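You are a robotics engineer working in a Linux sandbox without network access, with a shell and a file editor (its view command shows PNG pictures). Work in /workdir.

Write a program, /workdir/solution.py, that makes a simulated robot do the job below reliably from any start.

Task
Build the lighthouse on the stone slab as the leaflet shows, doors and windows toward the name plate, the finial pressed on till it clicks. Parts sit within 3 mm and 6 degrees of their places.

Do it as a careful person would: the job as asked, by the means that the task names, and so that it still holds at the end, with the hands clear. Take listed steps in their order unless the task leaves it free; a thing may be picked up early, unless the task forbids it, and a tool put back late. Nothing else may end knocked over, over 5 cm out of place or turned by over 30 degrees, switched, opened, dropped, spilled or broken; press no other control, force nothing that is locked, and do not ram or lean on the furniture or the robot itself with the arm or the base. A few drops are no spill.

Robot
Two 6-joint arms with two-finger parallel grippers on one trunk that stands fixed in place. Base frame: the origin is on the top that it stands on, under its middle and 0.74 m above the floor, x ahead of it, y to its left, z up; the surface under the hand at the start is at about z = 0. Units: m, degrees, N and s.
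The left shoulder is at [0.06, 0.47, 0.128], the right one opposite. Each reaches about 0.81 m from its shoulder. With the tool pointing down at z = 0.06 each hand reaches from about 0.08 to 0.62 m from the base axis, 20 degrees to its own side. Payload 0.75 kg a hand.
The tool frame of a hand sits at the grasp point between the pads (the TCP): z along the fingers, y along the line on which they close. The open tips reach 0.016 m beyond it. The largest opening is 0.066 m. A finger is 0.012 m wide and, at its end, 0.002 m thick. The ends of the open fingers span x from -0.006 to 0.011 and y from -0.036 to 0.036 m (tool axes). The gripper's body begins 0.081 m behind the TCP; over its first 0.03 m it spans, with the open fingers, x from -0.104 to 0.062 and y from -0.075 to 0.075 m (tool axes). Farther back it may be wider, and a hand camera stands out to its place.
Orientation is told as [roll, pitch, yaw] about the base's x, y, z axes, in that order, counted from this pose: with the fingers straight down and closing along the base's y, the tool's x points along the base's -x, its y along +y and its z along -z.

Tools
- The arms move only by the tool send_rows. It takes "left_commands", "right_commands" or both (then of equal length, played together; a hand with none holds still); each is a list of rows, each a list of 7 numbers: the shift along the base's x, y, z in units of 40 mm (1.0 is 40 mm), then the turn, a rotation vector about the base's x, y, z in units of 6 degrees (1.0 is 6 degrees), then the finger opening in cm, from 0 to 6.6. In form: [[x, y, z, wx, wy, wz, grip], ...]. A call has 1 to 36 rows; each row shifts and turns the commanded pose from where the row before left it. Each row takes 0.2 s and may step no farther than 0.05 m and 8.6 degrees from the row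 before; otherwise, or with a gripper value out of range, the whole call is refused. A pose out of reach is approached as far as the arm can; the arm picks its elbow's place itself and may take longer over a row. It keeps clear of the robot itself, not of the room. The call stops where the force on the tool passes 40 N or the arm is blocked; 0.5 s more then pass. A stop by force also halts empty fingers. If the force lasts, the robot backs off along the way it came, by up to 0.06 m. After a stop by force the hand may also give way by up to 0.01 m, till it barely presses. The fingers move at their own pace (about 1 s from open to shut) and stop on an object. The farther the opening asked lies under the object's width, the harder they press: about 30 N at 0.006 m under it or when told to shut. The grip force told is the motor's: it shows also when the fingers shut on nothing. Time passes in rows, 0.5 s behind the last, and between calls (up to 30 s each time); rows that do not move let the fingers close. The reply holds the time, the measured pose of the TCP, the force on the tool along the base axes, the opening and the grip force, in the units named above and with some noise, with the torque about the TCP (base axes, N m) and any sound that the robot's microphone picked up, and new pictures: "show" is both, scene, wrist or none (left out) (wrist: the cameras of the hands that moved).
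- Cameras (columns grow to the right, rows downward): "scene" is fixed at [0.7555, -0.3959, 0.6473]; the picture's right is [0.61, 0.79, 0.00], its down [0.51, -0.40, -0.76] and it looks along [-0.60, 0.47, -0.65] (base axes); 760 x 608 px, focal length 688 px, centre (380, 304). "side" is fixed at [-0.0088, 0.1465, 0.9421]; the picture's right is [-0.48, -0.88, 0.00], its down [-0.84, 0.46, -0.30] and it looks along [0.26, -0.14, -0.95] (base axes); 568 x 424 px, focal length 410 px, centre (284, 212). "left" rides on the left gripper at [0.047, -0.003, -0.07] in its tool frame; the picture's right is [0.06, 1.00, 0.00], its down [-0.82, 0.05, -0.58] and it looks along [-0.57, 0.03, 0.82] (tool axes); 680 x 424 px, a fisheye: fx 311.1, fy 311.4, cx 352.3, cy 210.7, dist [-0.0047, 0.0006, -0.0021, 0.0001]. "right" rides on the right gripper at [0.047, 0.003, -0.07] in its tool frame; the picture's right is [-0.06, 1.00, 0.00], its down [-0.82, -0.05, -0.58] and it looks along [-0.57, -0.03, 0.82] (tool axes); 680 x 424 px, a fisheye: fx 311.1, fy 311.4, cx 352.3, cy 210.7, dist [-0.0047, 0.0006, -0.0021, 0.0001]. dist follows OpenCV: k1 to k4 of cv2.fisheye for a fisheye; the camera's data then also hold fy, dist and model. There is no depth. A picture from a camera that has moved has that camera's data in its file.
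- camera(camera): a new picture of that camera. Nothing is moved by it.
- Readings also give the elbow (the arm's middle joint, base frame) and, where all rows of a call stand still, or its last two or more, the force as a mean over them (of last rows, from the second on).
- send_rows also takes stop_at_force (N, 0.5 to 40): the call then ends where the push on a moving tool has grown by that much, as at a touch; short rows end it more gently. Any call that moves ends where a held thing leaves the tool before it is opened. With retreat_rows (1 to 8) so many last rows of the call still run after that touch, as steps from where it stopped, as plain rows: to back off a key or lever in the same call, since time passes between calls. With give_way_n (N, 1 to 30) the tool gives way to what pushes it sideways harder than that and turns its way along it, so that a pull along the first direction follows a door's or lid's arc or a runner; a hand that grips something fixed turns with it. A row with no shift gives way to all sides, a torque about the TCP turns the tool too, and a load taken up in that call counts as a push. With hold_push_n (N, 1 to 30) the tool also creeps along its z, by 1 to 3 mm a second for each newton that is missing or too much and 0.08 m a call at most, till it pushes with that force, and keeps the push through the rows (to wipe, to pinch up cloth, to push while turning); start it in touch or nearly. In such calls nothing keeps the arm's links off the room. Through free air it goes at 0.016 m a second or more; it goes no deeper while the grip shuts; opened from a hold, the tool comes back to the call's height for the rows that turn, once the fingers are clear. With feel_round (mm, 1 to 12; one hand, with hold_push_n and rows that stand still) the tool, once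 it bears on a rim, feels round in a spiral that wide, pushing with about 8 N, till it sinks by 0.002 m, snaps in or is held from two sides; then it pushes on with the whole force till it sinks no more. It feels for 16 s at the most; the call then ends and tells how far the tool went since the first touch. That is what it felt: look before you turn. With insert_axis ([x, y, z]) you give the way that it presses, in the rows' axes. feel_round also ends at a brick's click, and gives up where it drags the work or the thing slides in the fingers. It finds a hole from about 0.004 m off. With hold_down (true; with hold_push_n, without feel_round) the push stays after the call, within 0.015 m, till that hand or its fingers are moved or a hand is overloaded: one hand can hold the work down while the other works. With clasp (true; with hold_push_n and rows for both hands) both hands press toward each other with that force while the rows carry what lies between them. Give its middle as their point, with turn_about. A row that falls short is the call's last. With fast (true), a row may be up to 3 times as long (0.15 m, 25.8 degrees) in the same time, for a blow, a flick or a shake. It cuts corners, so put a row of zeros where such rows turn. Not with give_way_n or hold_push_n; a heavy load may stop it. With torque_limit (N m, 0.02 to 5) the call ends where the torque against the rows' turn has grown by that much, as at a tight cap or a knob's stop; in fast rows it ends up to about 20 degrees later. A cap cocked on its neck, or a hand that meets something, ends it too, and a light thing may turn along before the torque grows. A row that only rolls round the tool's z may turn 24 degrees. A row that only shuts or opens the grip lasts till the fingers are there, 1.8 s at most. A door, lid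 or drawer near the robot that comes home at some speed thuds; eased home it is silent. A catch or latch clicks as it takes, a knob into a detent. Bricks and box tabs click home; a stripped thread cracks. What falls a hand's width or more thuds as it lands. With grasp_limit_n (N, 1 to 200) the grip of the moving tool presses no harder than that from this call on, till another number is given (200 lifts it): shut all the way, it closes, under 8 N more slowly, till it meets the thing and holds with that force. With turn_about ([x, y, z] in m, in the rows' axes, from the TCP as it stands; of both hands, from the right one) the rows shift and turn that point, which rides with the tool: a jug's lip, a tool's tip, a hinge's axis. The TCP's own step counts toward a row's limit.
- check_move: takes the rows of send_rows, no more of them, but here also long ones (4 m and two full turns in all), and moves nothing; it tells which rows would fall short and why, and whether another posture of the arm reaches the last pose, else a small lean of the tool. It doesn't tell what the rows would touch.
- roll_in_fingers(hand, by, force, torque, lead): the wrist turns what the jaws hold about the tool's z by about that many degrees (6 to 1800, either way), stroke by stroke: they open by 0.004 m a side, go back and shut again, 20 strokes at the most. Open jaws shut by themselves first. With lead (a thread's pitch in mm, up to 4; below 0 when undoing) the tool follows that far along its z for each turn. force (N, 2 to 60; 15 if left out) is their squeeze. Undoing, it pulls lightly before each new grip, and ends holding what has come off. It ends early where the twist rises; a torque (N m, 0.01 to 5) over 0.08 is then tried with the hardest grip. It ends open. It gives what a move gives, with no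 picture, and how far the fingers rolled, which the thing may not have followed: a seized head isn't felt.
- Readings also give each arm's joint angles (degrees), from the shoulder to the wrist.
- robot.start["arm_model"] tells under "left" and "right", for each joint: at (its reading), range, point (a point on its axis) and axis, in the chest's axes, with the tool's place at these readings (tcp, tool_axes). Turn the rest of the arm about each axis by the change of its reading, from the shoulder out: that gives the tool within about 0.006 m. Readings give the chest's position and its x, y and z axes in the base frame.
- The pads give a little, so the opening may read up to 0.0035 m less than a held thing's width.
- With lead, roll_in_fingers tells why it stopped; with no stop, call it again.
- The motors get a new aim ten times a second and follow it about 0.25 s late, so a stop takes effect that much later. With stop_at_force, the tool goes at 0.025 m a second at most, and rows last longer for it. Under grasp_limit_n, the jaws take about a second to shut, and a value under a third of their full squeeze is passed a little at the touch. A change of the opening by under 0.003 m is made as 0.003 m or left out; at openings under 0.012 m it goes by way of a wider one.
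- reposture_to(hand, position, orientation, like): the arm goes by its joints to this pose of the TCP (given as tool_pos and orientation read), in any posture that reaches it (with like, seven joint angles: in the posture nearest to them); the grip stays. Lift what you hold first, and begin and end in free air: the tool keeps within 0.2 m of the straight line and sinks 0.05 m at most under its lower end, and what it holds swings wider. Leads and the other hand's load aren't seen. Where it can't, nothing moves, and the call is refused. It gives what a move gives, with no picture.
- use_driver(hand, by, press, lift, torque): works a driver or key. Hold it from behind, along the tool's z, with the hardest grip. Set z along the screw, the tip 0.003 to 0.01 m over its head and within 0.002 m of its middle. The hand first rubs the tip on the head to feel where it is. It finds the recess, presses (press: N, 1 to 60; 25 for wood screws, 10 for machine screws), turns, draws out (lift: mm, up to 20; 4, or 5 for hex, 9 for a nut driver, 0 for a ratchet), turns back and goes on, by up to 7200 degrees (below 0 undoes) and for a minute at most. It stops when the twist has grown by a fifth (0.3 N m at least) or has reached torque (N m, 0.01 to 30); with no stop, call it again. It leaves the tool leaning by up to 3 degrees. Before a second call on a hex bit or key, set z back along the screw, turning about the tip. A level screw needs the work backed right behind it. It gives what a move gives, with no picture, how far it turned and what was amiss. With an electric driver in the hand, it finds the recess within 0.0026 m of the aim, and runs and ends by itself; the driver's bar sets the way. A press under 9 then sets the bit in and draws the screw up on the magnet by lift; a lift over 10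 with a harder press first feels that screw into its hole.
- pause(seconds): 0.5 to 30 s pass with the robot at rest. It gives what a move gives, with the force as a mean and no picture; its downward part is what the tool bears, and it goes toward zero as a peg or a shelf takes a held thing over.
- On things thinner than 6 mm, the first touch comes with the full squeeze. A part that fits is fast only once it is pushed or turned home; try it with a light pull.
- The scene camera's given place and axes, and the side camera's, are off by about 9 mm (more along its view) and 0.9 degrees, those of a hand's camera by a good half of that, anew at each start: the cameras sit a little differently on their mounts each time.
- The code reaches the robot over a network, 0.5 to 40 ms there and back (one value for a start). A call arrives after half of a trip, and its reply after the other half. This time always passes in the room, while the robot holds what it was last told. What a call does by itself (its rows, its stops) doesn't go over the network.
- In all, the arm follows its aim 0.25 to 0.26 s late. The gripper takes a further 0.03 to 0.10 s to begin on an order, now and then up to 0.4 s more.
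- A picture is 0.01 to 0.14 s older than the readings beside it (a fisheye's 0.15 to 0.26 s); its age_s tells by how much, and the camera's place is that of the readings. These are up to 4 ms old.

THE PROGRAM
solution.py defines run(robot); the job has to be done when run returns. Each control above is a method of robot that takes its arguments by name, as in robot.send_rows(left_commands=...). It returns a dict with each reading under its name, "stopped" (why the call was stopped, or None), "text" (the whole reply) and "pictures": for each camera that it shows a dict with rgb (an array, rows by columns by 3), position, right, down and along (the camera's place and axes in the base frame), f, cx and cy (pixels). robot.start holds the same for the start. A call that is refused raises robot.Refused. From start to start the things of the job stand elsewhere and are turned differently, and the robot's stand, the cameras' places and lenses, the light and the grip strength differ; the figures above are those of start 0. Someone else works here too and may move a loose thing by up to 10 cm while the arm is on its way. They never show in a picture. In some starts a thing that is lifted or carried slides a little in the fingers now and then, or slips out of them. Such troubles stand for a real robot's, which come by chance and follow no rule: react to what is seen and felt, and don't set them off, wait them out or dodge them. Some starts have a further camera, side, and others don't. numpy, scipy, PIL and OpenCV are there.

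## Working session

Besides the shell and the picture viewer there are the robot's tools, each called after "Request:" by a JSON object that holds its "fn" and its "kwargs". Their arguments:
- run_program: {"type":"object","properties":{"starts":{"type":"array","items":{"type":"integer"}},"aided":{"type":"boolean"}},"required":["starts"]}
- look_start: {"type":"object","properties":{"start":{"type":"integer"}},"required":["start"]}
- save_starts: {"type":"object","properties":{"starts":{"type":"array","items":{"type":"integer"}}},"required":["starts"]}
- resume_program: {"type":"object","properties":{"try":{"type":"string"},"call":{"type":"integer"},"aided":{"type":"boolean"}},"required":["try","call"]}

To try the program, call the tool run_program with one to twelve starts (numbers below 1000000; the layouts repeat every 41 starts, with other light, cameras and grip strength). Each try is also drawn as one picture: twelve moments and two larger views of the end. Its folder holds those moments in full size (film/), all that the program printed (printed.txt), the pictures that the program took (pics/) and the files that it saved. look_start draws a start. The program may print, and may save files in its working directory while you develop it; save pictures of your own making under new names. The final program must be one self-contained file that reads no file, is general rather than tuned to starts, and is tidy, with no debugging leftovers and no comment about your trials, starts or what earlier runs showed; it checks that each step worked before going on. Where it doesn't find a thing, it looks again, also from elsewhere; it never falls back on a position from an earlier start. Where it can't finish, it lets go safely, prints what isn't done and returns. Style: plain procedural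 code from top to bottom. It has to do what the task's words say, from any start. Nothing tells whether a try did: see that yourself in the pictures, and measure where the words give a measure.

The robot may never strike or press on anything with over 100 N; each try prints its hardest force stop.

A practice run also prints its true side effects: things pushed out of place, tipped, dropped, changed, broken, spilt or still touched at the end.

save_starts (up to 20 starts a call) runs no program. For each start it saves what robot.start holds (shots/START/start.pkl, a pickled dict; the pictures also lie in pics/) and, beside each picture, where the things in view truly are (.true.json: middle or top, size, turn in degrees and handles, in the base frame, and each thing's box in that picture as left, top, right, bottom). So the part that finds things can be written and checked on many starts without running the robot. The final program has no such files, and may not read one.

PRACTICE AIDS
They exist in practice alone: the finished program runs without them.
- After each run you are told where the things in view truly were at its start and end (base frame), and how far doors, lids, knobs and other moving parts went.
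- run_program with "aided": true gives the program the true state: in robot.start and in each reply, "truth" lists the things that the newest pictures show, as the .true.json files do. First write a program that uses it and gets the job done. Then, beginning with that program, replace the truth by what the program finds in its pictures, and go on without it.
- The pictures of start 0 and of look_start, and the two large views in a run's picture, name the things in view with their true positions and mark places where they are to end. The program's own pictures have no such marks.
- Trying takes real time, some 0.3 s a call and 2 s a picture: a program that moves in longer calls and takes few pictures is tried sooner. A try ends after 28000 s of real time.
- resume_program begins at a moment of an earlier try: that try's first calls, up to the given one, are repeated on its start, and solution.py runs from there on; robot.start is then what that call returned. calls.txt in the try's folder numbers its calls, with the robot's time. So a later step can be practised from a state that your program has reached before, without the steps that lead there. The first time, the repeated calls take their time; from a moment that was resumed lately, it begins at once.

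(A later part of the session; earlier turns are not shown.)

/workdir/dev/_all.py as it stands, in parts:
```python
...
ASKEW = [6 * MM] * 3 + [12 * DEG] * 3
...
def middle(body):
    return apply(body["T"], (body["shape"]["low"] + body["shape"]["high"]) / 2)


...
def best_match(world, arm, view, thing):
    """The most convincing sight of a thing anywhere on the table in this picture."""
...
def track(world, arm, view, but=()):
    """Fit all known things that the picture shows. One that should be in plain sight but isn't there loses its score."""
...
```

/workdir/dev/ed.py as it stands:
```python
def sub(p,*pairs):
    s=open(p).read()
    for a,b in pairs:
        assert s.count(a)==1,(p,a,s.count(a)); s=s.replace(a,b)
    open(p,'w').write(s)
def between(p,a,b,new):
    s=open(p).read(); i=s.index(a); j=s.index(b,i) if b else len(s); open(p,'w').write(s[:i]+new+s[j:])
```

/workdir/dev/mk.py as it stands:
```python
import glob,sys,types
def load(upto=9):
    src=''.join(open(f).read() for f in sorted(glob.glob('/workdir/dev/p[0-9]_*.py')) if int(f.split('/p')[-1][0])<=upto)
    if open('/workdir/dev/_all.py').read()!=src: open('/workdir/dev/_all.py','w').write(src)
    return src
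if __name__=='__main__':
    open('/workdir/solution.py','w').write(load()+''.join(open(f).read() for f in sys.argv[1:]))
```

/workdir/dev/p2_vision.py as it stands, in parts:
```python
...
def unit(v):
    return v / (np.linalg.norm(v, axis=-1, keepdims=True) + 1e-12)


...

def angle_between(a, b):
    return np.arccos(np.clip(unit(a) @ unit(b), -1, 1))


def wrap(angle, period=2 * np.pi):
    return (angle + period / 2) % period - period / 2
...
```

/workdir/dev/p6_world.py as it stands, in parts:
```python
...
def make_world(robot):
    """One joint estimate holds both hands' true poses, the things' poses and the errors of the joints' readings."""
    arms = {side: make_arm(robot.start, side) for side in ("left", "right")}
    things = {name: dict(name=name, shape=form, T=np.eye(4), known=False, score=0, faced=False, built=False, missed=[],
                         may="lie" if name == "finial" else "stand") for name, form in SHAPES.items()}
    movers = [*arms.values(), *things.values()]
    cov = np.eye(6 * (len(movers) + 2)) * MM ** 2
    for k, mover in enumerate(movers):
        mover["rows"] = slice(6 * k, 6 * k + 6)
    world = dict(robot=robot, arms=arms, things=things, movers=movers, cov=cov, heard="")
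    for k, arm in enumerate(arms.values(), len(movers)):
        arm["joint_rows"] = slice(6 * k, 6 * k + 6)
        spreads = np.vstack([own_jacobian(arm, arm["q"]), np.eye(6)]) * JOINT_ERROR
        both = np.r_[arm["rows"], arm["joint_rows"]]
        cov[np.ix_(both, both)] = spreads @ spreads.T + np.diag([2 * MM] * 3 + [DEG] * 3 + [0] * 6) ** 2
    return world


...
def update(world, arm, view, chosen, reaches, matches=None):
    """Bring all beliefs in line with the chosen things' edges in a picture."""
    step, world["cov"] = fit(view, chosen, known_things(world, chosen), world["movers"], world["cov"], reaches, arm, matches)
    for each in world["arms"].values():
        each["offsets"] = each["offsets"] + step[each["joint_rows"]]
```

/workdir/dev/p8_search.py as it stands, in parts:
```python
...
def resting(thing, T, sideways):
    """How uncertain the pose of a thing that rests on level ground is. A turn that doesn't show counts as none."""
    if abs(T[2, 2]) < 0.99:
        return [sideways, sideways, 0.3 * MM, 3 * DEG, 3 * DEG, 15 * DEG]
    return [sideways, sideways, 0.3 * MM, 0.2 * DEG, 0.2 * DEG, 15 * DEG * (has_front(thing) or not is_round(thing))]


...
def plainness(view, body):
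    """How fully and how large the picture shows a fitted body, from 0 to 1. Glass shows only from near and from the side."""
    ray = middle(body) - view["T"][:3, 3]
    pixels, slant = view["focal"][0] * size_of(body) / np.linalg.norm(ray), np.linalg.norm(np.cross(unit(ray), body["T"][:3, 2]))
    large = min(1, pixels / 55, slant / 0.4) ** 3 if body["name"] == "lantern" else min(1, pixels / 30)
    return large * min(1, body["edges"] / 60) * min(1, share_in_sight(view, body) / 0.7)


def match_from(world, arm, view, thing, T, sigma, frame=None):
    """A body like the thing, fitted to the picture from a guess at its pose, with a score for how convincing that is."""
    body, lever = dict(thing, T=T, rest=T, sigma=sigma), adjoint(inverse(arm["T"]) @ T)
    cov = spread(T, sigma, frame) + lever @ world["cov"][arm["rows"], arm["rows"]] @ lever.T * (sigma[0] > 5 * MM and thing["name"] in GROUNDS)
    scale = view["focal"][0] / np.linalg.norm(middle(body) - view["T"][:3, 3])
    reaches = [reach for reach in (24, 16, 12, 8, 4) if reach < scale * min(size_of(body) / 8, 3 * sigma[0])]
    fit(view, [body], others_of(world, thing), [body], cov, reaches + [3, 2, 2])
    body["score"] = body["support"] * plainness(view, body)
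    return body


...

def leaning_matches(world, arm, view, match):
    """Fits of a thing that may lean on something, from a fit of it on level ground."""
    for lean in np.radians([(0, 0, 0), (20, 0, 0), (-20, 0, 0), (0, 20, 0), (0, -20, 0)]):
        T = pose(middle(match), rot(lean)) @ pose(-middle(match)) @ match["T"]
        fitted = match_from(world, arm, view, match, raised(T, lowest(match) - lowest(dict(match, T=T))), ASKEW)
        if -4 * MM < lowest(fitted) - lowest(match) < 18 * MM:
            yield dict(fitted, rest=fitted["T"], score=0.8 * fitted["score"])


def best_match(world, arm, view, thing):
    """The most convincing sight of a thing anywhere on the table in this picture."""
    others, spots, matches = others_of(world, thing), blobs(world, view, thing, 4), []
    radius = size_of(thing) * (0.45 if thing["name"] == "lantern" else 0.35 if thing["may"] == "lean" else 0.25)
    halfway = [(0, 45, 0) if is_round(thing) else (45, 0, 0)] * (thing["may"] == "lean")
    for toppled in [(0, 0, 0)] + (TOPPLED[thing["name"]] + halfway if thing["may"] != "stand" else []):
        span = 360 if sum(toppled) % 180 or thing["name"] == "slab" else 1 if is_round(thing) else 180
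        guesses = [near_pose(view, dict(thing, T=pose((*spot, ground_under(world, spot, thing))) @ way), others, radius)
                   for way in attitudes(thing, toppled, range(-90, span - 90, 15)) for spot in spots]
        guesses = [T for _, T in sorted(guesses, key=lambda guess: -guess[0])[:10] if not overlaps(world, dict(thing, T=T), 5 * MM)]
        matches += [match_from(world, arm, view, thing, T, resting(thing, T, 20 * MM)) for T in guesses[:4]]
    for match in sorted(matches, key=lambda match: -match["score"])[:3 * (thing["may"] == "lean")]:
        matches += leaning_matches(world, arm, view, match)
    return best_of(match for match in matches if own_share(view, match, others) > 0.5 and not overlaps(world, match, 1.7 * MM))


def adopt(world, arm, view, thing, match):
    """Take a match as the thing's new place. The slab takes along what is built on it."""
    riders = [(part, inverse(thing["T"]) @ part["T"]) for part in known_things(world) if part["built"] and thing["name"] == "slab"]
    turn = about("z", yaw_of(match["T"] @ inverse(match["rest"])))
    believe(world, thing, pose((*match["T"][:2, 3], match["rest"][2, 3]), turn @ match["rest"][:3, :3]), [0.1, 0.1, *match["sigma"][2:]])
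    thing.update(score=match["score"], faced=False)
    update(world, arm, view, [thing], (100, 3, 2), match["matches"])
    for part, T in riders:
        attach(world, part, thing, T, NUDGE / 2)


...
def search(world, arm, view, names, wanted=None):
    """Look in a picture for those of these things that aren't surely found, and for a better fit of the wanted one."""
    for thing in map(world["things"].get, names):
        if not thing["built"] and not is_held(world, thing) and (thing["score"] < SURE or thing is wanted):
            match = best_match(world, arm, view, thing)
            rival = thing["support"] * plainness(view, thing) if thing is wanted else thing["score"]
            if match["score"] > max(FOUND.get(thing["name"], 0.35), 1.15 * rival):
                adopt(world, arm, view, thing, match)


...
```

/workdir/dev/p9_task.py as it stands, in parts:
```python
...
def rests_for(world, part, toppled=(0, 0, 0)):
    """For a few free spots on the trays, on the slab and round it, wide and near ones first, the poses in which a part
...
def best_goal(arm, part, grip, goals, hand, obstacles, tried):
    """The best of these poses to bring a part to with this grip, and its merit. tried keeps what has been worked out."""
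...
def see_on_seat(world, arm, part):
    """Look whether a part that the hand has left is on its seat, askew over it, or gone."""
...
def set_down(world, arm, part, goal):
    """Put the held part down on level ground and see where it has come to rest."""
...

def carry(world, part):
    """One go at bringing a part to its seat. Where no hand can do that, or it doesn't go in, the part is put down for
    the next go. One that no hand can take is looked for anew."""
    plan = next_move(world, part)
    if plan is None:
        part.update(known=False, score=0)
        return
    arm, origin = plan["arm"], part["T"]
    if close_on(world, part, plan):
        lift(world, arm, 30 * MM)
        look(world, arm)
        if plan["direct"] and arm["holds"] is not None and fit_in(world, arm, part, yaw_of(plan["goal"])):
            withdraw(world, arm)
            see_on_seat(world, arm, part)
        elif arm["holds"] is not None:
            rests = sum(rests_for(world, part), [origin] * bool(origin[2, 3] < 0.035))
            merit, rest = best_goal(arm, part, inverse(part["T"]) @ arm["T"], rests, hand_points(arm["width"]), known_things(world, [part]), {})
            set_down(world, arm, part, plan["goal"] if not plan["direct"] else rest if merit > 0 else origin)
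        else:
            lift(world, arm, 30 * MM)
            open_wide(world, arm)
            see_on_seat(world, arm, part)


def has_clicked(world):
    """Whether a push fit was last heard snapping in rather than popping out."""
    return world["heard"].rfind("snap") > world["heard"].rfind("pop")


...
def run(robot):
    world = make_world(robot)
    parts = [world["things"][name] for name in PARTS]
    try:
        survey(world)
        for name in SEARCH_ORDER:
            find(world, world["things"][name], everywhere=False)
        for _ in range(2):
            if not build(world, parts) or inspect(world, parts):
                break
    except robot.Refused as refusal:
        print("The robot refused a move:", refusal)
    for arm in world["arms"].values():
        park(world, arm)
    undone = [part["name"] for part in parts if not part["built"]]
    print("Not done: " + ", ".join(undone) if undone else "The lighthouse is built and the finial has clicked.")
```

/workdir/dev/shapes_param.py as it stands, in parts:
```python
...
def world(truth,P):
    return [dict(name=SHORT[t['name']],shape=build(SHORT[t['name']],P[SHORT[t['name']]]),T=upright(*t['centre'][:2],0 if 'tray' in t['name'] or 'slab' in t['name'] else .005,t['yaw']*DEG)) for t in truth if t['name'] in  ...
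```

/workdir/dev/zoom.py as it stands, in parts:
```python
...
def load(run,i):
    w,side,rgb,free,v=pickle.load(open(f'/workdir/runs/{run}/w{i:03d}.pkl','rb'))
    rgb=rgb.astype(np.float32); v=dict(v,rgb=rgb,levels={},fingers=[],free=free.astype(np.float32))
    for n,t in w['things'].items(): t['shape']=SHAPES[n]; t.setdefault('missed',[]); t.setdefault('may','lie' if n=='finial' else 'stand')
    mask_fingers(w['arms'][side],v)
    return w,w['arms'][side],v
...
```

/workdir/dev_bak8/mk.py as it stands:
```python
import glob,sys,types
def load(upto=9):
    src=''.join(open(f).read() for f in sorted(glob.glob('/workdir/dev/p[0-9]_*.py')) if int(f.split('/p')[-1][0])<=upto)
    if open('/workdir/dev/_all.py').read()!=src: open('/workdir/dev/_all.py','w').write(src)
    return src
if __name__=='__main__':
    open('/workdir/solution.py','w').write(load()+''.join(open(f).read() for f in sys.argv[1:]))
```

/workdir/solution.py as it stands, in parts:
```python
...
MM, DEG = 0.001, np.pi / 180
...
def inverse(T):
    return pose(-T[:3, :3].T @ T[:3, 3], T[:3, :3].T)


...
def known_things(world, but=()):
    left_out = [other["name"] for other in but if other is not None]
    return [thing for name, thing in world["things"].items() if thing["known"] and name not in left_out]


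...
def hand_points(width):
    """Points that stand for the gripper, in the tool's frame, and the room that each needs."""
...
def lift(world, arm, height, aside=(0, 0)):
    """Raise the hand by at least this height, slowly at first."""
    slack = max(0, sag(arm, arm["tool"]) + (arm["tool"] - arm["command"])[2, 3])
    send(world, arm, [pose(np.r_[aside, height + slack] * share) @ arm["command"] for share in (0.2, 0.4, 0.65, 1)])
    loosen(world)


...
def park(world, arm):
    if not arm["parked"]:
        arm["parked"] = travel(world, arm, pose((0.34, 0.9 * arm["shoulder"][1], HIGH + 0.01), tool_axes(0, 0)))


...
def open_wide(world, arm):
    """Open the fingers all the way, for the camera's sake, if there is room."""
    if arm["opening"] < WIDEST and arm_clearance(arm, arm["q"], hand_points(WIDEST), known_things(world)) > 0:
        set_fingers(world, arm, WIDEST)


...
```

```bash
cd /workdir && cat dev/p7*.py; cat dev/x_rec.py dev/x_dbg.py dev/x_drop.py
```

```text
# ---------------------------------------------------------------- keeping clear of things

def surface_points(form, spacing):
    """Points along a shape's edges."""
    return np.vstack([outline(form, eye, spacing)[0] for eye in ([9.0, 0, 0], [0, 9.0, 0])[:1 + ("profile" in form["solids"][0])]])


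@lru_cache(64)
def hand_points(width):
    """Points that stand for the gripper, in the tool's frame, and the room that each needs."""
    body = shape(box(-35, 35, -75, 75, -108, -81, "finger"), box(-12, 12, -75, 75, -108, -81, "finger"),
                 box(20, 63, -13, 13, -92, -68, "finger"), box(-104, -25, -32, 32, -140, -93, "finger"),
                 box(-28, 28, -30, 30, -230, -108, "finger"))
    points = np.vstack([surface_points(jaws(width), 4 * MM), surface_points(jaws(width, True), 12 * MM), surface_points(body, 14 * MM)])
    return points, np.clip(1 * MM + 0.07 * (16 * MM - points[:, 2]), 0, 15 * MM)


def hand_and_load(arm):
    points, room = hand_points(arm["width"])
    if arm["holds"] is None:
        return points, room
    load = apply(inverse(arm["T"]) @ arm["holds"]["T"], surface_points(arm["holds"]["shape"], 10 * MM))
    return np.vstack([points, load]), np.r_[room, [3 * MM] * len(load)]


def clearance(points, room, obstacles):
    """The least distance of the points from the table and the obstacles, beyond the room that they need."""
    least = (points[:, 2] - room).min()
    for body in obstacles:
        local = apply(inverse(body["T"]), points)
        near = np.maximum(body["shape"]["low"] - local, local - body["shape"]["high"]).max(1) - room < min(least, 0.04)
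        for solid in body["shape"]["solids"] if near.any() else ():
            p, planes = local[near], solid.get("planes", solid.get("hull"))
            if "profile" in solid:
                p = np.c_[np.hypot(*(p - solid["at"])[:, :2].T), p[:, 2]]
            least = min(least, ((p @ planes[:, :-1].T + planes[:, -1]).max(1) - room[near]).min())
    return min(least, 0.04)


def arm_clearance(arm, q, hand, obstacles):
    """The clearance of the hand's points, the elbow and the forearm with the joints at q."""
    shoulder, elbow, wrist = chain(arm, q + arm["offsets"])[1][[0, 2, 4]]
    points = np.vstack([apply(true_tool(arm, q), hand[0]), np.linspace(shoulder, elbow, 10)[6:], np.linspace(elbow, wrist, 10)])
    posts = [TRUNK, dict(TRUNK, T=pose(shoulder - 0.85 * UP))]
    return clearance(points, np.r_[hand[1], [0.06] * 4, [0.045] * 10], obstacles + posts)


def ease(arm, stations, hand, obstacles):
    """How comfortably the hand can be at these poses, up to 2; far below zero, it can't."""
    joints = [true_joints(arm, T) for T in stations]
    room = min(joint_room(arm, q) for q in joints)
    clear = np.array([arm_clearance(arm, q, hand, obstacles) if room > 0 else -1 for q in joints])
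    return -9 if clear.min() < 0 else np.sqrt(min(room / (25 * DEG), 1)) + np.sqrt((clear / (10 * MM)).clip(0, 1)).mean()


# ---------------------------------------------------------------- moving

def send(world, arm, commands, **options):
    """Lead the hand through these commanded poses, in rows of a size that the robot takes. Tells whether all rows ran."""
    rows = []
    for T in commands:
        step = difference(T, arm["command"]) / np.repeat([0.04, 6 * DEG], 3)
        count = int(max(np.linalg.norm(step[:3]) / 1.2, np.linalg.norm(step[3:]) / 1.4)) + 1
        rows += [[*(step / count).tolist(), arm["opening"] * 100]] * count
        arm["command"] = T
    for first in range(0, len(rows), 36):
        reply = world["robot"].send_rows(**{arm["side"] + "_commands": rows[first:first + 36]}, show="none", **options)
        take_readings(world, reply)
        arm["bumped"] = bool(reply["stopped"])
        if arm["bumped"] or "as far as the arm can" in reply["text"]:
            arm["command"] = arm["tool"]
            return False
    return True


def sag(arm, T):
    """How far the hand may hang below its command at this pose."""
    return 0.056 * max(0, np.hypot(*(T[:3, 3] - arm["shoulder"])[:2]) - 0.2)


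def lift(world, arm, height, aside=(0, 0)):
    """Raise the hand by at least this height, slowly at first."""
    slack = max(0, sag(arm, arm["tool"]) + (arm["tool"] - arm["command"])[2, 3])
    send(world, arm, [pose(np.r_[aside, height + slack] * share) @ arm["command"] for share in (0.2, 0.4, 0.65, 1)])
    loosen(world)


def lifted_joints(arm, T, level):
    """Joints for the hand lifted from T to this level, as far as they go, and drawn in toward the shoulder if need be."""
    inward = unit((arm["shoulder"] - T[:3, 3]) * [1, 1, 0])
    for pull in np.arange(0, 0.26, 0.02) if level > T[2, 3] else ():
        q = within_limits(arm, true_joints(arm, pose(pull * inward + (level - T[2, 3]) * UP) @ T), 7 * DEG)
        if joint_room(arm, q) > 0 and q[2] > 25 * DEG:
            return q
    return true_joints(arm, T)


def joint_path(stations):
    path = []
    for a, b in zip(stations, stations[1:]):
        count = int(np.abs(b - a) @ [0.6, 0.6, 0.45, 0.2, 0.3, 0.25] / 0.04) + 1
        path += list(a + np.outer(np.arange(1, count + 1) / count, b - a))
    return path


def route(arm, start, goal, hand, obstacles):
    """The lowest way between two poses in free air that keeps the hand clear of everything: by how much it is too narrow,
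    and the joint angles along it."""
    first, last = true_joints(arm, start), true_joints(arm, goal)
    wanted, best = min(22 * MM, *[arm_clearance(arm, q, hand, obstacles) - 3 * MM for q in (first, last)]), None
    for level in np.arange(min(start[2, 3], goal[2, 3], 0.4), 0.42, 0.03):
        rise, fall = lifted_joints(arm, start, level), lifted_joints(arm, goal, level)
        path = joint_path([first, rise, rise, fall, fall, last])
        room = min(arm_clearance(arm, q, hand, obstacles) for q in path)
        if best is None or room > best[0] + MM:
            best = room, path
        if room >= wanted:
            break
    return min(wanted, 8 * MM) - best[0], best[1]


def propped(arm, q):
    """The command that makes up for the sag in this posture, without stretching the arm much further."""
    J, rise = jacobian(arm, q), np.r_[sag(arm, tool_at(arm, q)) * UP, 0, 0, 0]
    return tool_at(arm, within_limits(arm, q + J.T @ np.linalg.solve(J @ J.T + 0.002 * np.eye(6), rise), 3 * DEG))


def travel(world, arm, goal):
    """Move the hand and its load to a pose in free air, unless there is no way. Tells whether it got there."""
    loosen(world)
    for _ in range(3):
        lack, path = route(arm, arm["T"], goal, hand_and_load(arm), known_things(world, [arm["holds"]]))
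        if lack > 15 * MM:
            return False
        arm["parked"] = False
        if send(world, arm, [propped(arm, q) for q in path]) or arm["bumped"]:
            break
    error = (arm["T"] - goal)[:3, 3]
    if error[2] > 12 * MM and np.hypot(*error[:2]) < 20 * MM and not arm["bumped"]:
        send(world, arm, [raised(arm["command"], 4 * MM - error[2])])
    return np.linalg.norm((goal - arm["T"])[:3, 3]) < 30 * MM


def park(world, arm):
    if not arm["parked"]:
        arm["parked"] = travel(world, arm, pose((0.34, 0.9 * arm["shoulder"][1], HIGH + 0.01), tool_axes(0, 0)))


def take_turn(world, arm):
    """Get the other arm out of this one's way."""
    for other in world["arms"].values():
        if other is not arm:
            park(world, other)


def steer(world, arm, body, error):
    """Correct the command by what the hand or its load is off; turns too small for the motors to follow are left out."""
    turn = error[3:] * (np.linalg.norm(error[3:]) > 0.6 * DEG)
    step = np.r_[error[:3] + np.cross(turn, (arm["T"] - body["T"])[:3, 3]), turn]
    shares = np.linspace(0, 1, int(np.linalg.norm(step[:3]) / (12 * MM)) + 2)[1:]
    return send(world, arm, [nudged(arm["command"], step * share) for share in shares])


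def sink(world, arm, body, goal, sideways, height):
    """Bring the hand, or what it holds, down to a pose close by in ever smaller steps, correcting the command by the
    readings. It keeps from going back up, since the joints' friction throws it sideways when it does.
    Tells whether it got near."""
    slack = 0
    for _ in range(14):
        error, before = difference(goal, body["T"]), body["T"][2, 3]
        off, above = np.hypot(*error[:2]), -error[2]
        if slack > 16 * MM or (off < sideways and abs(above) < height and np.linalg.norm(error[3:]) < 1.5 * DEG):
            break
        drop = 0.7 * above if above < -height else max(0, min(0.8 * above, above - 2 * off + sideways))
        if not steer(world, arm, body, np.r_[error[:2] * (0.7 if off < 4 * MM else 0.95), -drop, 0.8 * error[3:]]):
            return False
        slack = max(0, slack + drop - (before - body["T"][2, 3]))
    return np.linalg.norm(difference(goal, body["T"])[:3]) < sideways + height + 1.5 * MM


def lower(world, arm, part, goal, depth, aside=0):
    """Let a part down to a pose in small steps, slowest just over the rim of a seat of this depth and keeping aside once past
    it, till it is there or something bears it. What is left of the push is slight."""
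    slack = 0
    for _ in range(30):
        error, before = difference(goal, part["T"]), part["T"][2, 3]
        gap = -error[2] - depth
        error[:2] += aside * (0.3 if gap > -MM else 1)
        if slack > 5.5 * MM or -error[2] < 0.5 * MM:
            break
        drop = 0.4 * MM if gap > 0 and np.hypot(*error[:2]) > 0.3 * MM + 0.15 * gap else 1.5 * MM if gap > -MM else 2.5 * MM
        drop = min(drop, 0.5 * MM - error[2])
        if not steer(world, arm, part, np.r_[error[:2] * (0.6 if gap > -MM else 0.3), -drop, 0, 0, 0]):
            break
        slack = max(0, slack + drop - (before - part["T"][2, 3])) * (gap < 2 * MM)
    if slack > 4 * MM:
        send(world, arm, [raised(arm["command"], slack - 3 * MM)])


def set_fingers(world, arm, opening, **options):
    arm["opening"] = float(np.clip(opening, 0, WIDEST))
    send(world, arm, [arm["command"]] * 2, **options)


def open_wide(world, arm):
    """Open the fingers all the way, for the camera's sake, if there is room."""
    if arm["opening"] < WIDEST and arm_clearance(arm, arm["q"], hand_points(WIDEST), known_things(world)) > 0:
        set_fingers(world, arm, WIDEST)


def camera_pose(arm, point, distance, azimuth, slant):
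    """The hand's pose from which its camera sees a point, slant degrees off the plumb line."""
    R = tool_axes(azimuth, slant - 35 * DEG)
    return pose(point - R @ (arm["mount"][:3, 3] + distance * arm["mount"][:3, 2]), R)


import pickle, time, traceback
class Recorder:
    def __init__(s,robot): s.r=robot; s.start=robot.start; s.Refused=robot.Refused; s.n=0; s.t=0; s.pics=0
    def __getattr__(s,k):
        def call(**kw):
            r=getattr(s.r,k)(**kw); s.n+=1; s.pics+=len(r.get('pictures') or ()); s.last=r; s.t=r.get('t',getattr(s,'t',0)); return r
        return call
np.set_printoptions(precision=1,suppress=True,linewidth=200)
SC=np.array([1e3]*3+[1/DEG]*3)

_LOG=open('log.txt','w'); _W={}; _TRUTH={}
def log(*a): print(*a,file=_LOG); _LOG.flush()
_NAMES={'stone slab':'slab','black gallery':'gallery','yellow lamp':'lamp','clear lantern':'lantern','green dome':'dome','white cottage':'cottage','red roof':'roof','orange life ring':'life ring','brass finial':'finial','lighthouse leaflet':'leaflet'}
def _tname(t): return _NAMES.get(t['name'],t['name'])
def _rel(world,part):
    b=world['things'][STEPS[part['name']]['base']]
    return difference(part['T'],seat_of(world,part,yaw_of(part['T'])))*SC if b['known'] else None
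_study=study; _n=[0]
def study(world,arm,view,wanted=None):
    before=arm['T']; pb=_W.get('part') and _W['part']['T']; t0=time.process_time(); sc0={n:t['score'] for n,t in world['things'].items()}
    pickle.dump((dict({k:v for k,v in world.items() if k not in('robot','things','movers','arms')},**_slim(world)),arm['side'],view['rgb'].clip(0,255).round().astype(np.uint8),view['free']>0,{k:view[k] for k in('T','dist','focal','centre')}),open(f'w{_n[0]:03d}.pkl','wb'))
    _study(world,arm,view,wanted)
    r=world['robot']; tr={_tname(t):t for t in r.last.get('truth',[])}
    for n,t in tr.items():
        o=_TRUTH.get(n)
        if o and np.linalg.norm(np.subtract(t['centre'],o['centre']))>.004 and not (n==_W.get('part',{}).get('name') and _W.get('stage') not in('close_on','look_at')): log('    !! MOVED',n,np.array(o['centre'])*1e3,np.array(t['centre'])*1e3,'tilt',t['tilt'],'since V',o['v'])
        t['v']=_n[0]
    _TRUTH.update(tr)
    im=view['rgb'][...,::-1].clip(0,255).astype(np.uint8).copy()
    for t in known_things(world):
        e=t.get('matches')
        if not t.get('edges') or e is None: continue
        ok=e['merit']>.2
        for u,f,m in zip(e['pixel'],e['found'],ok): cv2.circle(im,tuple(u.round().astype(int).tolist()),1,(0,255,0) if m and np.linalg.norm(u-f)<1 else (255,0,255),-1)
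    im=np.ascontiguousarray(im[::-1,::-1]); p=_W.get('part')
    cv2.putText(im,f"{_n[0]} {p and p['name']} {_W.get('stage')}",(90,416),0,.6,(0,255,255),1); cv2.imwrite(f'v{_n[0]:03d}.jpg',im)
    s=f"  V{_n[0]} {arm['side'][0]} t{r.t:.0f} c{r.n} hand{difference(arm['T'],before)*SC}"
    if p and p['known']:
        b=world['things'][STEPS[p['name']]['base']]
        s+=f" part{difference(p['T'],pb)*SC} {p.get('support',0):.2f}/{p.get('edges')} base {b.get('support',0):.2f}/{b.get('edges')}"
        if b['known'] and np.abs(_rel(world,p)[:2]).max()<30: s+=f" REL{_rel(world,p)}"
        if p['name'] in tr: s+=f" err{(middle(p)-tr[p['name']]['centre'])*1e3} tilt{tr[p['name']]['tilt']}"+(f" yaw{wrap(yaw_of(p['T'])/DEG-tr[p['name']]['yaw'],360):.0f}" if has_front(p) else '')
    log(s,['LOST '+n for n,t in world['things'].items() if sc0[n] and not t['score']] or '',f'{time.process_time()-t0:.1f}s'); _n[0]+=1
def _slim(world):
    for t in world['things'].values(): t.pop('matches',None)
    return {k:world[k] for k in('things','movers','arms')}
_adopt=adopt
def adopt(world,arm,view,thing,match):
    old=thing['score']; _adopt(world,arm,view,thing,match); tr={_tname(t):t for t in world['robot'].last.get('truth',[])}; t=tr.get(thing['name']) or _TRUTH.get(thing['name'])
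    log('    adopt',thing['name'],f"{old:.2f}>{match['score']:.2f}",middle(thing)*1e3,f"up{thing['T'][2,2]:.1f}",f"err{(middle(thing)-t['centre'])*1e3} tilt{t['tilt']}" if t else '')
_cl=check_load
def check_load(world,arm,view):
    b=arm['holds']['T']; _cl(world,arm,view)
    if arm['holds']['T'] is not b: log('    !! SLID',arm['holds']['name'],difference(arm['holds']['T'],b)*SC)
_tr=take_readings
def take_readings(world,r):
    held=[a['holds'] for a in world['arms'].values()]; _tr(world,r)
    extra=[l for l in r['text'].split('\n') if not l.startswith(('left_','right_','chest','t:','left joints allow','right joints allow','stops so far'))]
    if extra: log('    !! c',world['robot'].n,[e.replace('hand out of reach, approached as far as the arm can','SHORT')[:130] for e in extra])
    for h,a in zip(held,world['arms'].values()):
        if h is not None and a['holds'] is None: log('    !! DROPPED',h['name'],a['width'])
_send=send
def send(world,arm,commands,**k):
    r=_send(world,arm,commands,**k)
    if _W.get('stage')=='press_home': log('      p',arm['T'][:3,3]*1e3,rotvec(arm['T'][:3,:3]@tool_axes(0,0))/DEG,arm['force'])
    return r
_route=route
def route(*a):
    r=_route(*a)
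    if r[0]>0: log('    !! NARROW',_W.get('stage'),round(r[0]*1e3,1))
    return r
_steer=steer
def steer(world,arm,body,error):
    b=body['T']; r=_steer(world,arm,body,error)
    log('      s',error*SC,'->',difference(body['T'],b)*SC,'F',arm['force'],'' if r else 'STOP')
    return r
def _staged(f):
    def g(world,*a,**k):
        old=_W.get('stage'); _W['stage']=f.__name__
        for x in a:
            if isinstance(x,dict) and x.get('name') in PARTS: _W['part']=x
        t0=time.process_time(); r=f(world,*a,**k); arm=a[0] if a and isinstance(a[0],dict) and 'side' in a[0] else None
        log(' ',f.__name__,_W.get('part',{}).get('name'),'=>',r if isinstance(r,(bool,np.bool_,float,str)) or r is None else (r['arm']['side'],round(r['merit'],2),'tilt',round(np.arctan2(-r['grip'][2,0],-r['grip'][2,2])/DEG)) if isinstance(r,dict) and 'merit' in r else type(r).__name__,f"w{arm['width']*1e3:.1f} q{(arm['q']/DEG).round()}" if arm else '',f'{time.process_time()-t0:.1f}s')
        _W['stage']=old; return r
    return g
for _f in 'next_move close_on fit_in see_on_seat set_down travel press_home carry look_at survey inspect'.split():
    if _f in globals(): globals()[_f]=_staged(globals()[_f])

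_close=close_on
def close_on(world,part,plan):
    tilt=lambda T: round(np.arctan2(-T[2,0],-T[2,2])/DEG)
    log(f"PLAN {part['name']} {plan['arm']['side']} {plan['merit']:.1f} pick {tilt(part['T']@plan['grip'])} place {tilt(plan['goal']@plan['grip'])} w{plan['width']*1e3:.0f} open{plan['opening']*1e3:.0f} to",plan['goal'][:3,3]*1e3,'' if plan['direct'] else f"detour up{part['T'][2,2]:.1f}>{plan['goal'][2,2]:.1f}")
    return _close(world,part,plan)
_build=build
def build(world,parts):
    out=''
    for n,t in world['things'].items():
        tr=_TRUTH.get(n)
        if not t['known']: out+=f' !! NO {n};'
        elif tr and (n=='leaflet' or np.linalg.norm((middle(t)-tr['centre'])[:2])>.015): out+=f" {'!!'*int(np.linalg.norm((middle(t)-tr['centre'])[:2])>.015)} {n} {((middle(t)-tr['centre'])[:2]*1e3).round()} {wrap(yaw_of(t['T'])/DEG-tr['yaw'],360):.1f};"
    log('SURVEY',out)
    return _build(world,parts)
_run=run
def run(robot):
    try: _run(Recorder(robot))
    except Exception: print(traceback.format_exc()); log(traceback.format_exc())
    print('pics',_n[0],'cpu',round(time.process_time()),_verdict())
def _verdict():
    if not all(n in _TRUTH for n in PARTS+['slab']): return ''
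    s=_TRUTH['slab']; P={'slab':upright(*s['centre'][:2],0,s['yaw']*DEG)}; off=[]; yaw=[]
    for n,st in STEPS.items():
        P[n]=P[st['base']]@st['seat']; t=_TRUTH[n]; e=(middle(dict(T=P[n],shape=SHAPES[n]))-t['centre'])*1e3
        off.append((round(float(np.linalg.norm(e)),1),n))
        if st['turns']: yaw.append((abs(wrap(t['yaw']-s['yaw'],360/st['turns'])),n))
    return f"worst {max(off)} {max(yaw)} tilt {max(_TRUTH[n]['tilt'] for n in PARTS)}"

_dropped=set(); _rng=[None]
_fit_in=fit_in
def fit_in(world,arm,part,yaw):
    if _rng[0] is None: _rng[0]=np.random.default_rng(int(world['robot'].start['pictures']['left']['rgb'].sum()))
    if part['name'] not in _dropped and _rng[0].random()<0.6: _W['drop']=_rng[0].uniform(0.1,0.9)
    _dropped.add(part['name'])
    return _fit_in(world,arm,part,yaw)
_send2=send
def send(world,arm,commands,**k):
    f=_W.pop('drop',None)
    if f is None: return _send2(world,arm,commands,**k)
    if _send2(world,arm,commands[:max(1,int(f*len(commands)))]):
        log('    !! TESTDROP',arm['holds']['name'],arm['holds']['T'][:3,3]*1e3)
        set_fingers(world,arm,arm['width']+9*MM); set_fingers(world,arm,0)
    arm['bumped']=True
    return False
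```

```bash
cd /workdir && cat dev/zoom.py dev/ed.py dev/sm.sh; grep -n "finial" runs/036_start12903/log.txt | grep -v "^.*  s " | cut -c1-200 | sed -n 1,60p; ls runs/036_start12903 | head
```

```text
from viz import *
def load(run,i):
    w,side,rgb,free,v=pickle.load(open(f'/workdir/runs/{run}/w{i:03d}.pkl','rb'))
    rgb=rgb.astype(np.float32); v=dict(v,rgb=rgb,levels={},fingers=[],free=free.astype(np.float32))
    for n,t in w['things'].items(): t['shape']=SHAPES[n]; t.setdefault('missed',[]); t.setdefault('may','lie' if n=='finial' else 'stand')
    mask_fingers(w['arms'][side],v)
    return w,w['arms'][side],v
if __name__=='__main__':
    ims=[]; size=int(sys.argv[1]); name=sys.argv[2]
    for a in sys.argv[3:]:
        run,idx=a.split(':')
        for i in map(int,idx.split(',')):
            w,arm,v=load(run,i); track(w,arm,v); roi=roi_of(v,w['things'][name],size=size)
            ims+=[overlay(v,[],roi=roi,size=260,text=str(i)),overlay(v,[t for t in known_things(w) if t['name']!='leaflet'],roi=roi,size=260)]
    mont(ims,6,'/workdir/v/a.jpg')
def sub(p,*pairs):
    s=open(p).read()
    for a,b in pairs:
        assert s.count(a)==1,(p,a,s.count(a)); s=s.replace(a,b)
    open(p,'w').write(s)
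def between(p,a,b,new):
    s=open(p).read(); i=s.index(a); j=s.index(b,i) if b else len(s); open(p,'w').write(s[:i]+new+s[j:])
#!/bin/bash
for d in /workdir/runs/$1*; do echo "== ${d##*/} $(grep -c '^  V' $d/log.txt) views; $(head -1 $d/printed.txt | cut -c1-100)"; awk '/^  V[0-9]/{v=$1} /LOST|!!|=> False|Traceback|Error|detour|adopt.*tilt[1-9][0-9]/{ if ($0 ~ /heard: snap/) next; s=$0; if (s ~ /LOST/) sub(/.*\[.LOST/,"LOST",s); gsub(/  +/," ",s); print v, s}' $d/log.txt | cut -c1-${2:-130} | head -${3:-14}; done
24:    adopt finial 0.00>0.54 [ 333.2 -204.6   11.9] up-0.0 err[ 3.2 -5.6 -0.1] tilt88
744:  next_move finial => ('right', np.float64(4.98), 'tilt', 57)  2.3s
745:PLAN finial right 5.0 pick -30 place 57 w14 open24 to [375.2  35.7 236.2] 
746:  travel finial => True w65.9 q[ 49.  48.  60.  -7. 103. -11.] 0.5s
757:  close_on finial => True  2.5s
759:    !! TESTDROP finial [ 371.4 -170.3  243.7]
761:    !! DROPPED finial 0.0
762:  travel finial => False w0.0 q[ 49.  43.  27. -10. 124. -18.] 0.5s
763:  fit_in finial => False w0.0 q[ 49.  43.  27. -10. 124. -18.] 0.5s
765:    adopt finial 0.00>0.42 [ 359.5 -255.6   17.4] up0.7 err[2.5 0.4 5.4] tilt85
767:  see_on_seat finial => None w65.7 q[ 49.  44.  24. -11. 126. -18.] 3.4s
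768:  carry finial => None  9.3s
769:  next_move finial => ('right', np.float64(5.45), 'tilt', 40)  3.5s
770:PLAN finial right 5.5 pick -5 place 40 w14 open24 to [374.7  35.6 236.5] 
771:  travel finial => True w65.7 q[ 35.  17. 100.   1.  63. 145.] 0.1s
779:  close_on finial => True  5.4s
780:    !! SLID finial [-0.  -0.9 -4.9 16.6 -6.3 -1.1]
782:  travel finial => True w13.6 q[ 65.  22.  70. -34.  36.  37.] 0.5s
801:    !! SLID finial [  4.    4.    3.1  24.  -25.7   0.4]
809:  fit_in finial => True w13.6 q[ 65.  23.  77. -43.  28.  48.] 3.1s
817:  see_on_seat finial => None w65.9 q[ 66.  19.  74. -35.  36.  39.] 1.4s
818:  carry finial => None  14.2s
819:  travel finial => True w65.9 q[ 11.   0.  71.  -2. 109.   9.] 0.1s
820:  travel finial => True w65.8 q[-34.  44.  20. -21. 115.  77.] 0.1s
822:  look_at finial => None  3.1s
823:  travel finial => True w65.8 q[-76.  33.  68.  17.  78. -75.] 0.3s
825:  look_at finial => None  3.5s
826:  travel finial => True w65.8 q[-11.   1.  72.   2. 108.  -7.] 0.1s
827:  travel finial => True w65.9 q[64.  8. 95. -3. 79. 63.] 0.1s
829:  look_at finial => None  2.8s
830:  travel finial => True w65.9 q[ 11.   0.  72.  -2. 109.  10.] 0.1s
831:  travel finial => True w65.8 q[-56.  -7. 110.   2.  79. -52.] 0.1s
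833:  look_at finial => None  2.9s
834:  travel finial => True w65.8 q[-70.  33.  59.   2.  90. -66.] 0.1s
836:  look_at finial => None  3.4s
837:  travel finial => True w65.8 q[-31.  39.  59. -14.  85.  95.] 0.2s
839:  look_at finial => None  3.1s
840:  travel finial => True w65.8 q[-10.   2.  71.   1. 109.  -6.] 0.1s
841:  travel finial => True w65.9 q[ 49.  45.  42.  -1.  97. 168.] 0.1s
843:  look_at finial => None  2.7s
844:  travel finial => True w65.9 q[ 11.   0.  71.  -2. 109.  10.] 0.1s
845:  travel finial => True w65.8 q[-16.   7.  95.   2.  82. 107.] 0.1s
847:  look_at finial => None  3.6s
848:  travel finial => True w65.8 q[-33.  31.  70. -13.  82.  93.] 0.1s
850:  look_at finial => None  3.6s
851:  travel finial => True w65.8 q[-10.   2.  71.   1. 109.  -6.] 0.1s
852:  travel finial => True w65.9 q[ 42.  32.  70.  13.  71. -62.] 0.1s
854:  look_at finial => None  3.9s
855:  travel finial => True w65.9 q[ 30.  14.  87.   0.  81. -91.] 0.0s
857:  look_at finial => None  2.6s
858:  travel finial => True w65.9 q[ 10.   0.  72.  -2. 109.   9.] 0.1s
859:  travel finial => True w65.8 q[ -43.   27.   67.    3.   88. -159.] 0.1s
861:  look_at finial => None  2.7s
862:  travel finial => True w65.8 q[-10.   2.  71.   1. 109.  -6.] 0.1s
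863:  travel finial => True w65.9 q[ 42.  40.  57.  15.  81. -81.] 0.1s
864:    adopt finial 0.00>0.46 [463.3 -24.1   5.1] up0.1 err[ 5.3  3.9 -1.9] tilt88
866:  look_at finial => None  4.0s
867:  next_move finial => None  4.8s
868:  carry finial => None  4.8s
869:  travel finial => True w65.9 q[ 63.  27.  79. -14.  65.  47.] 0.2s
calls.txt
film
film.png
log.txt
pics
printed.txt
solution.py
v000.jpg
v001.jpg
v002.jpg
```

```bash
cd /workdir/dev && export OMP_NUM_THREADS=1 && sed -n 764,780p ../runs/036_start12903/log.txt | cut -c1-220; cat > t_half.py <<'E'
from zoom import *
import zoom,viz
run=sys.argv[1]; name=sys.argv[2]
for i in map(int,sys.argv[3:]):
    w,arm,v=load(run,i); track(w,arm,v); t=w['things'][name]
    got=[]
    G=best_match.__globals__; _b=G['best_of']
    def spy(ms):
        ms=list(ms); got.extend(ms); return _b(ms)
    G['best_of']=spy; best_match(w,arm,v,t); G['best_of']=_b
    print(i,t['may'],'tracked',round(t['support'],2),t['edges'])
    for m in sorted(got,key=lambda m:-m['score'])[:8]: print('   ',round(m['score'],3),round(m['support'],2),(middle(m)*1e3).round(1),round(m['T'][2,2],2),m['sigma'] is ASKEW)
E
python3 t_half.py 036_start12903 finial 144 145 146
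```

```text
    !! c 922 ['right SHORT: row 2 (row 2: joint 5 at its end (1 is at the shoulder); short by 0.009 m and 0.0 degrees)']
    adopt finial 0.00>0.42 [ 359.5 -255.6   17.4] up0.7 err[2.5 0.4 5.4] tilt85
  V143 r t1755 c925 hand[-0.   0.2  0.1 -0.  -0.   0. ] part[  -9.7  -78.6 -234.5  -12.   -37.9 -169.4] 0.47/63 base 0.63/72 err[2.5 0.4 5.4] tilt85  2.9s
  see_on_seat finial => None w65.7 q[ 49.  44.  24. -11. 126. -18.] 3.4s
  carry finial => None  9.3s
  next_move finial => ('right', np.float64(5.45), 'tilt', 40)  3.5s
PLAN finial right 5.5 pick -5 place 40 w14 open24 to [374.7  35.6 236.5] 
  travel finial => True w65.7 q[ 35.  17. 100.   1.  63. 145.] 0.1s
  V144 r t1775 c929 hand[-0.7  0.   0.4  0.1 -0.1  0.1] part[ 0.3  0.1 -0.1  0.4 -0.1  2.9] 0.58/62 base 0.00/0 err[3.1 0.3 5.3] tilt85  5.0s
      s [  6.9   3.8 -23.3   2.2  -1.6   2.1] -> [  8.3   3.6 -14.6   2.6  -2.4   1.7] F [0.1 1.1 2.6] 
      s [ -0.7   0.3 -18.6   0.1   0.3   0.7] -> [ -0.6  -0.1 -18.3   0.3   0.    0.4] F [0.4 0.6 1.9] 
      s [-0.3  0.3 -4.  -0.1  0.3  0.4] -> [ 0.5  0.5 -3.8 -0.  -0.  -0.1] F [0.4 0.2 2.5] 
  V145 r t1786 c935 hand[-0.  -0.1  0.2  0.  -0.1  0. ] part[ 0.1  0.1 -0.1  0.7 -0.3  0.7] 0.42/65 base 0.00/0 err[3.2 0.3 5.1] tilt85  0.1s
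      s [ -0.3   0.3 -18.3   0.4   0.1   1. ] -> [ -0.8   1.  -17.9   0.3   0.    1. ] F [-0.4 -0.5  3.1] 
      s [ 0.3 -0.4 -4.   0.2  0.1  0.1] -> [ 0.7 -0.4 -4.3 -0.  -0.  -0. ] F [0.  0.5 2.3] 
  close_on finial => True  5.4s
    !! SLID finial [-0.  -0.9 -4.9 16.6 -6.3 -1.1]
144 lean tracked 0.58 62
    0.593 0.59 [ 360.2 -255.7   17.3] 0.7 False
    0.585 0.59 [ 360.2 -255.7   17.3] 0.7 False
    0.565 0.61 [ 359.9 -257.    12. ] 0.0 False
    0.561 0.6 [ 359.9 -257.    12. ] 0.0 False
    0.551 0.59 [ 360.  -256.9   12.1] 0.01 False
    0.516 0.64 [ 359.7 -258.1    9.3] -0.16 True
    0.506 0.63 [ 359.7 -257.8   10.9] -0.22 True
    0.504 0.63 [ 360.1 -256.3   14.7] 0.67 True
145 lean tracked 0.42 65
    0.623 0.62 [ 359.7 -257.8   12.1] 0.02 False
    0.62 0.62 [ 359.7 -257.7   12.2] 0.02 False
    0.614 0.61 [ 359.8 -257.8   12.1] 0.01 False
    0.538 0.67 [ 359.6 -258.1   10.6] 0.07 True
    0.528 0.53 [ 360.5 -255.4   17.1] 0.69 False
    0.526 0.66 [ 359.5 -258.4   10.6] -0.06 True
    0.526 0.53 [ 360.5 -255.3   17.1] 0.69 False
    0.521 0.65 [ 359.5 -258.5   10.5] -0.08 True
146 lean tracked 0.3 75
    0.274 0.27 [ 354.1 -270.4   12.1] 0.01 False
    0.244 0.3 [ 351.7 -262.8   17.3] 0.7 False
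    0.241 0.3 [ 355.  -263.6   17.2] 0.69 False
    0.237 0.3 [ 356.1 -264.1   17.3] 0.7 False
    0.232 0.37 [ 352.4 -264.6   12. ] -0.0 False
    0.232 0.3 [ 354.1 -269.1   15.4] 0.07 True
    0.23 0.3 [ 354.2 -269.1   15.2] 0.1 True
    0.227 0.3 [ 354.3 -269.1   15.2] 0.12 True
```

```bash
cd /workdir/dev && export OMP_NUM_THREADS=1 && cat > /tmp/e1.py <<'E'
import sys; sys.path.insert(0,'/workdir/dev')
from ed import *
sub('/workdir/dev/p8_search.py',
 ('body, lever = dict(thing, T=T, rest=T, sigma=sigma), adjoint','body, lever = dict(thing, T=T, rest=T, sigma=sigma, odds=1), adjoint'),
 ('''def leaning_matches(world''','''def as_leaning(match):
    """A match in a pose that needs something to lean on counts for less."""
    return dict(match, rest=match["T"], odds=0.8, score=0.8 * match["score"])


def leaning_matches(world'''),
 ('yield dict(fitted, rest=fitted["T"], score=0.8 * fitted["score"])','yield as_leaning(fitted)'),
 ('''        matches += [match_from(world, arm, view, thing, T, resting(thing, T, 20 * MM)) for T in guesses[:4]]
''','''        fits = [match_from(world, arm, view, thing, T, resting(thing, T, 20 * MM)) for T in guesses[:4]]
        matches += map(as_leaning, fits) if toppled in halfway else fits
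'''),
 ('thing.update(score=match["score"], faced=False)','thing.update(score=match["score"], odds=match["odds"], faced=False)'),
 ('rival = thing["support"] * plainness(view, thing) if','rival = thing["odds"] * thing["support"] * plainness(view, thing) if'))
sub('/workdir/dev/p6_world.py',('known=False, score=0, faced=False','known=False, score=0, odds=1, faced=False'))
sub('/workdir/dev/p2_vision.py',('''def angle_between(a, b):
    return np.arccos(np.clip(unit(a) @ unit(b), -1, 1))


''',''))
sub('/workdir/dev/zoom.py',("t.setdefault('missed',[]);","t.setdefault('missed',[]); t.setdefault('odds',1);"))
E
grep -c angle_between p?_*.py; python3 /tmp/e1.py && python3 t_half.py 036_start12903 finial 143 144; cd .. && python3 dev/mk.py && python3 - <<'E'
import ast,re
s=open('/workdir/solution.py').read(); t=ast.parse(s)
names=[n.name for n in t.body if isinstance(n,ast.FunctionDef)]+[x.id for n in t.body if isinstance(n,ast.Assign) for tg in n.targets for x in ast.walk(tg) if isinstance(x,ast.Name)]
used=[x.id for x in ast.walk(t) if isinstance(x,ast.Name) and isinstance(x.ctx,ast.Load)]
print([n for n in names if n not in used])
for f in t.body:
    if isinstance(f,ast.FunctionDef):
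        loads={x.id for x in ast.walk(f) if isinstance(x,ast.Name) and isinstance(x.ctx,ast.Load)}
        st={x.id for x in ast.walk(f) if isinstance(x,ast.Name) and isinstance(x.ctx,ast.Store)}|{a.arg for a in f.args.args}
        if st-loads-{'_'}: print(f.name,st-loads-{'_'})
print(max(map(len,s.split('\n'))),len(s.split('\n')))
for p in re.findall(r'(\w+)=\(\d+, \d+, \d+\)',s[:1500]): print(p,s.count('"'+p),end='; ')
E
```

```text
p1_head.py:0
p2_vision.py:1
p3_fit.py:0
p4_models.py:0
p5_arm.py:0
p6_world.py:0
p7_motion.py:0
p8_search.py:0
p9_task.py:0
143 lean tracked 0 0
    0.383 0.48 [ 359.5 -256.7   12. ] -0.0 False
    0.383 0.49 [ 359.5 -256.7   12. ] -0.0 False
    0.366 0.46 [ 359.6 -256.8   11.9] -0.01 False
    0.341 0.49 [ 359.4 -257.6    9.8] -0.19 True
    0.341 0.49 [ 359.4 -257.3   11.3] -0.26 True
    0.34 0.49 [ 359.4 -257.3   11.2] -0.26 True
    0.34 0.49 [ 359.4 -257.1   10.3] -0.03 True
    0.34 0.49 [ 359.4 -257.6    9.7] -0.18 True
144 lean tracked 0.58 62
    0.565 0.61 [ 359.9 -257.    12. ] 0.0 False
    0.561 0.6 [ 359.9 -257.    12. ] 0.0 False
    0.551 0.59 [ 360.  -256.9   12.1] 0.01 False
    0.519 0.66 [ 359.7 -258.     9.5] -0.17 True
    0.517 0.66 [ 359.7 -258.     9.6] -0.17 True
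    0.516 0.64 [ 359.7 -258.1    9.3] -0.16 True
    0.507 0.63 [ 359.7 -257.8   11. ] -0.22 True
    0.507 0.63 [ 359.7 -257.8   10.9] -0.22 True
['run']
146 1760
table 3; tray 8; stone 2; wood 9; plate 2; black 15; finger 8; white 6; red 7; blue 4; green 7; orange 7; yellow 4; bulb 4; brass 8; mirror 2; shadow 3; paper 4; glass 1; haze 3; smoke 4; rim 2; glint 2; 
```

```bash
cd /workdir/dev && export OMP_NUM_THREADS=1 && cat > /tmp/e2.py <<'E'
import sys; sys.path.insert(0,'/workdir/dev')
from ed import *
sub('/workdir/dev/p9_task.py',
 ('''def carry(world, part):
''','''def lay_aside(world, arm, part):
    """Put the held part down on a free spot, or else where it was taken from."""
    origin, grip = part["origin"], inverse(part["T"]) @ arm["T"]
    rests = sum(rests_for(world, part), [origin] * bool(origin[2, 3] < 0.035))
    merit, rest = best_goal(arm, part, grip, rests, hand_points(arm["width"]), known_things(world, [part]), {})
    set_down(world, arm, part, rest if merit > 0 else origin)


def carry(world, part):
'''),
 ('''    arm, origin = plan["arm"], part["T"]
''','''    arm, part["origin"] = plan["arm"], part["T"]
'''))
between('/workdir/dev/p9_task.py','''        elif arm["holds"] is not None:
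            rests = sum''','''

def has_clicked''','''        elif arm["holds"] is None:
            lift(world, arm, 30 * MM)
            open_wide(world, arm)
            see_on_seat(world, arm, part)
        elif plan["direct"]:
            lay_aside(world, arm, part)
        else:
            set_down(world, arm, part, plan["goal"])
''')
sub('/workdir/dev/p9_task.py',('''    for arm in world["arms"].values():
        park(world, arm)
    undone''','''    for arm in world["arms"].values():
        if arm["holds"] is not None:
            lay_aside(world, arm, arm["holds"])
        park(world, arm)
    undone'''))
s=open('/workdir/dev/p1_head.py').read()
doc='"""Builds the lighthouse kit on its slab, in the leaflet\'s order, and presses the finial on.\n\nThe kit\'s shapes are fitted to the edges in the hand cameras\' pictures. That gives the things\' places together with the hands\'\ntrue poses, which the motors tell only roughly. Each part is taken, let down on its seat and looked at before the next one.\n"""\n'
open('/workdir/dev/p1_head.py','w').write(doc+s)
E
python3 /tmp/e2.py && cd .. && python3 dev/mk.py && python3 -c "import solution" && sed -n 1,40p solution.py && grep -n -A24 "^def carry" solution.py
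```

```text
"""Builds the lighthouse kit on its slab, in the leaflet's order, and presses the finial on.

The kit's shapes are fitted to the edges in the hand cameras' pictures. That gives the things' places together with the hands'
true poses, which the motors tell only roughly. Each part is taken, let down on its seat and looked at before the next one.
"""
from functools import lru_cache

import cv2
import numpy as np
from scipy.ndimage import gaussian_filter1d
from scipy.optimize import differential_evolution
from scipy.spatial import ConvexHull
from scipy.spatial.transform import Rotation

MM, DEG = 0.001, np.pi / 180
UP = np.array([0.0, 0.0, 1.0])
FISHEYE_RIM = 1.07

PALETTE = dict(table=(140, 140, 140), tray=(152, 120, 83), stone=(88, 88, 91), wood=(175, 130, 91), plate=(195, 158, 68),
               black=(44, 42, 42), finger=(34, 33, 32), white=(192, 184, 174), red=(148, 55, 50), blue=(52, 68, 105),
               green=(60, 104, 86), orange=(185, 95, 52), yellow=(172, 124, 30), bulb=(196, 180, 130),
               brass=(138, 100, 36), mirror=(118, 77, 20), shadow=(60, 35, 12), paper=(222, 212, 208),
               glass=(147, 130, 110), haze=(163, 167, 145), smoke=(118, 112, 95), rim=(125, 77, 25), glint=(134, 109, 74))
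PAINTS, COLOURS = list(PALETTE), np.array(list(PALETTE.values()), float)
OPPONENT = np.array([[0.25, 0.8, 0.4], [0.3, -0.8, 0.4], [0.15, 0.0, -0.8]])
TAPER = np.array([0.35, 0.65, 0.9, 1.0, 0.9, 0.65, 0.35])[:, None]
SHARP_STEP, SHADOW_STEP = np.array([0.002, 0.057, 0.416, 0.804, 0.416, 0.057, 0.002]), 0.48
WIDEST = 0.066
PAD, TIP = np.array([(2.5, 0, 8), (2.9, 0, 15.8)]) * MM
JOINT_ERROR = np.array([1.5, 1.5, 1.5, 3.0, 2.0, 3.0]) * DEG
DRIFT = (1.0 * MM, 0.25 * DEG)
NUDGE = np.array([1.2 * MM, 1.2 * MM, 0.1 * MM, 0, 0, 0.5 * DEG])
SLIP = np.array([3 * MM, 0.8 * MM, 3 * MM, 3 * DEG, 7 * DEG, 3 * DEG])
ASKEW = [6 * MM] * 3 + [12 * DEG] * 3
SLIDES = ((0, 0), (6, 0), (2, 14), (2, -14), (12, 0), (-5, 0), (7, 14), (7, -14), (3, 30), (3, -30))
ENOUGH, SURE = 0.16, 0.45
HIGH, LEAN, SQUEEZE = 0.31, 32 * DEG, 15


# ---------------------------------------------------------------- geometry
1638:def carry(world, part):
1639-    """One go at bringing a part to its seat. Where no hand can do that, or it doesn't go in, the part is put down for
1640-    the next go. One that no hand can take is looked for anew."""
1641-    plan = next_move(world, part)
1642-    if plan is None:
1643-        part.update(known=False, score=0)
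1644-        return
1645-    arm, part["origin"] = plan["arm"], part["T"]
1646-    if close_on(world, part, plan):
1647-        lift(world, arm, 30 * MM)
1648-        look(world, arm)
1649-        if plan["direct"] and arm["holds"] is not None and fit_in(world, arm, part, yaw_of(plan["goal"])):
1650-            withdraw(world, arm)
1651-            see_on_seat(world, arm, part)
1652-        elif arm["holds"] is None:
1653-            lift(world, arm, 30 * MM)
1654-            open_wide(world, arm)
1655-            see_on_seat(world, arm, part)
1656-        elif plan["direct"]:
1657-            lay_aside(world, arm, part)
1658-        else:
1659-            set_down(world, arm, part, plan["goal"])
1660-
1661-
1662-def has_clicked(world):
```

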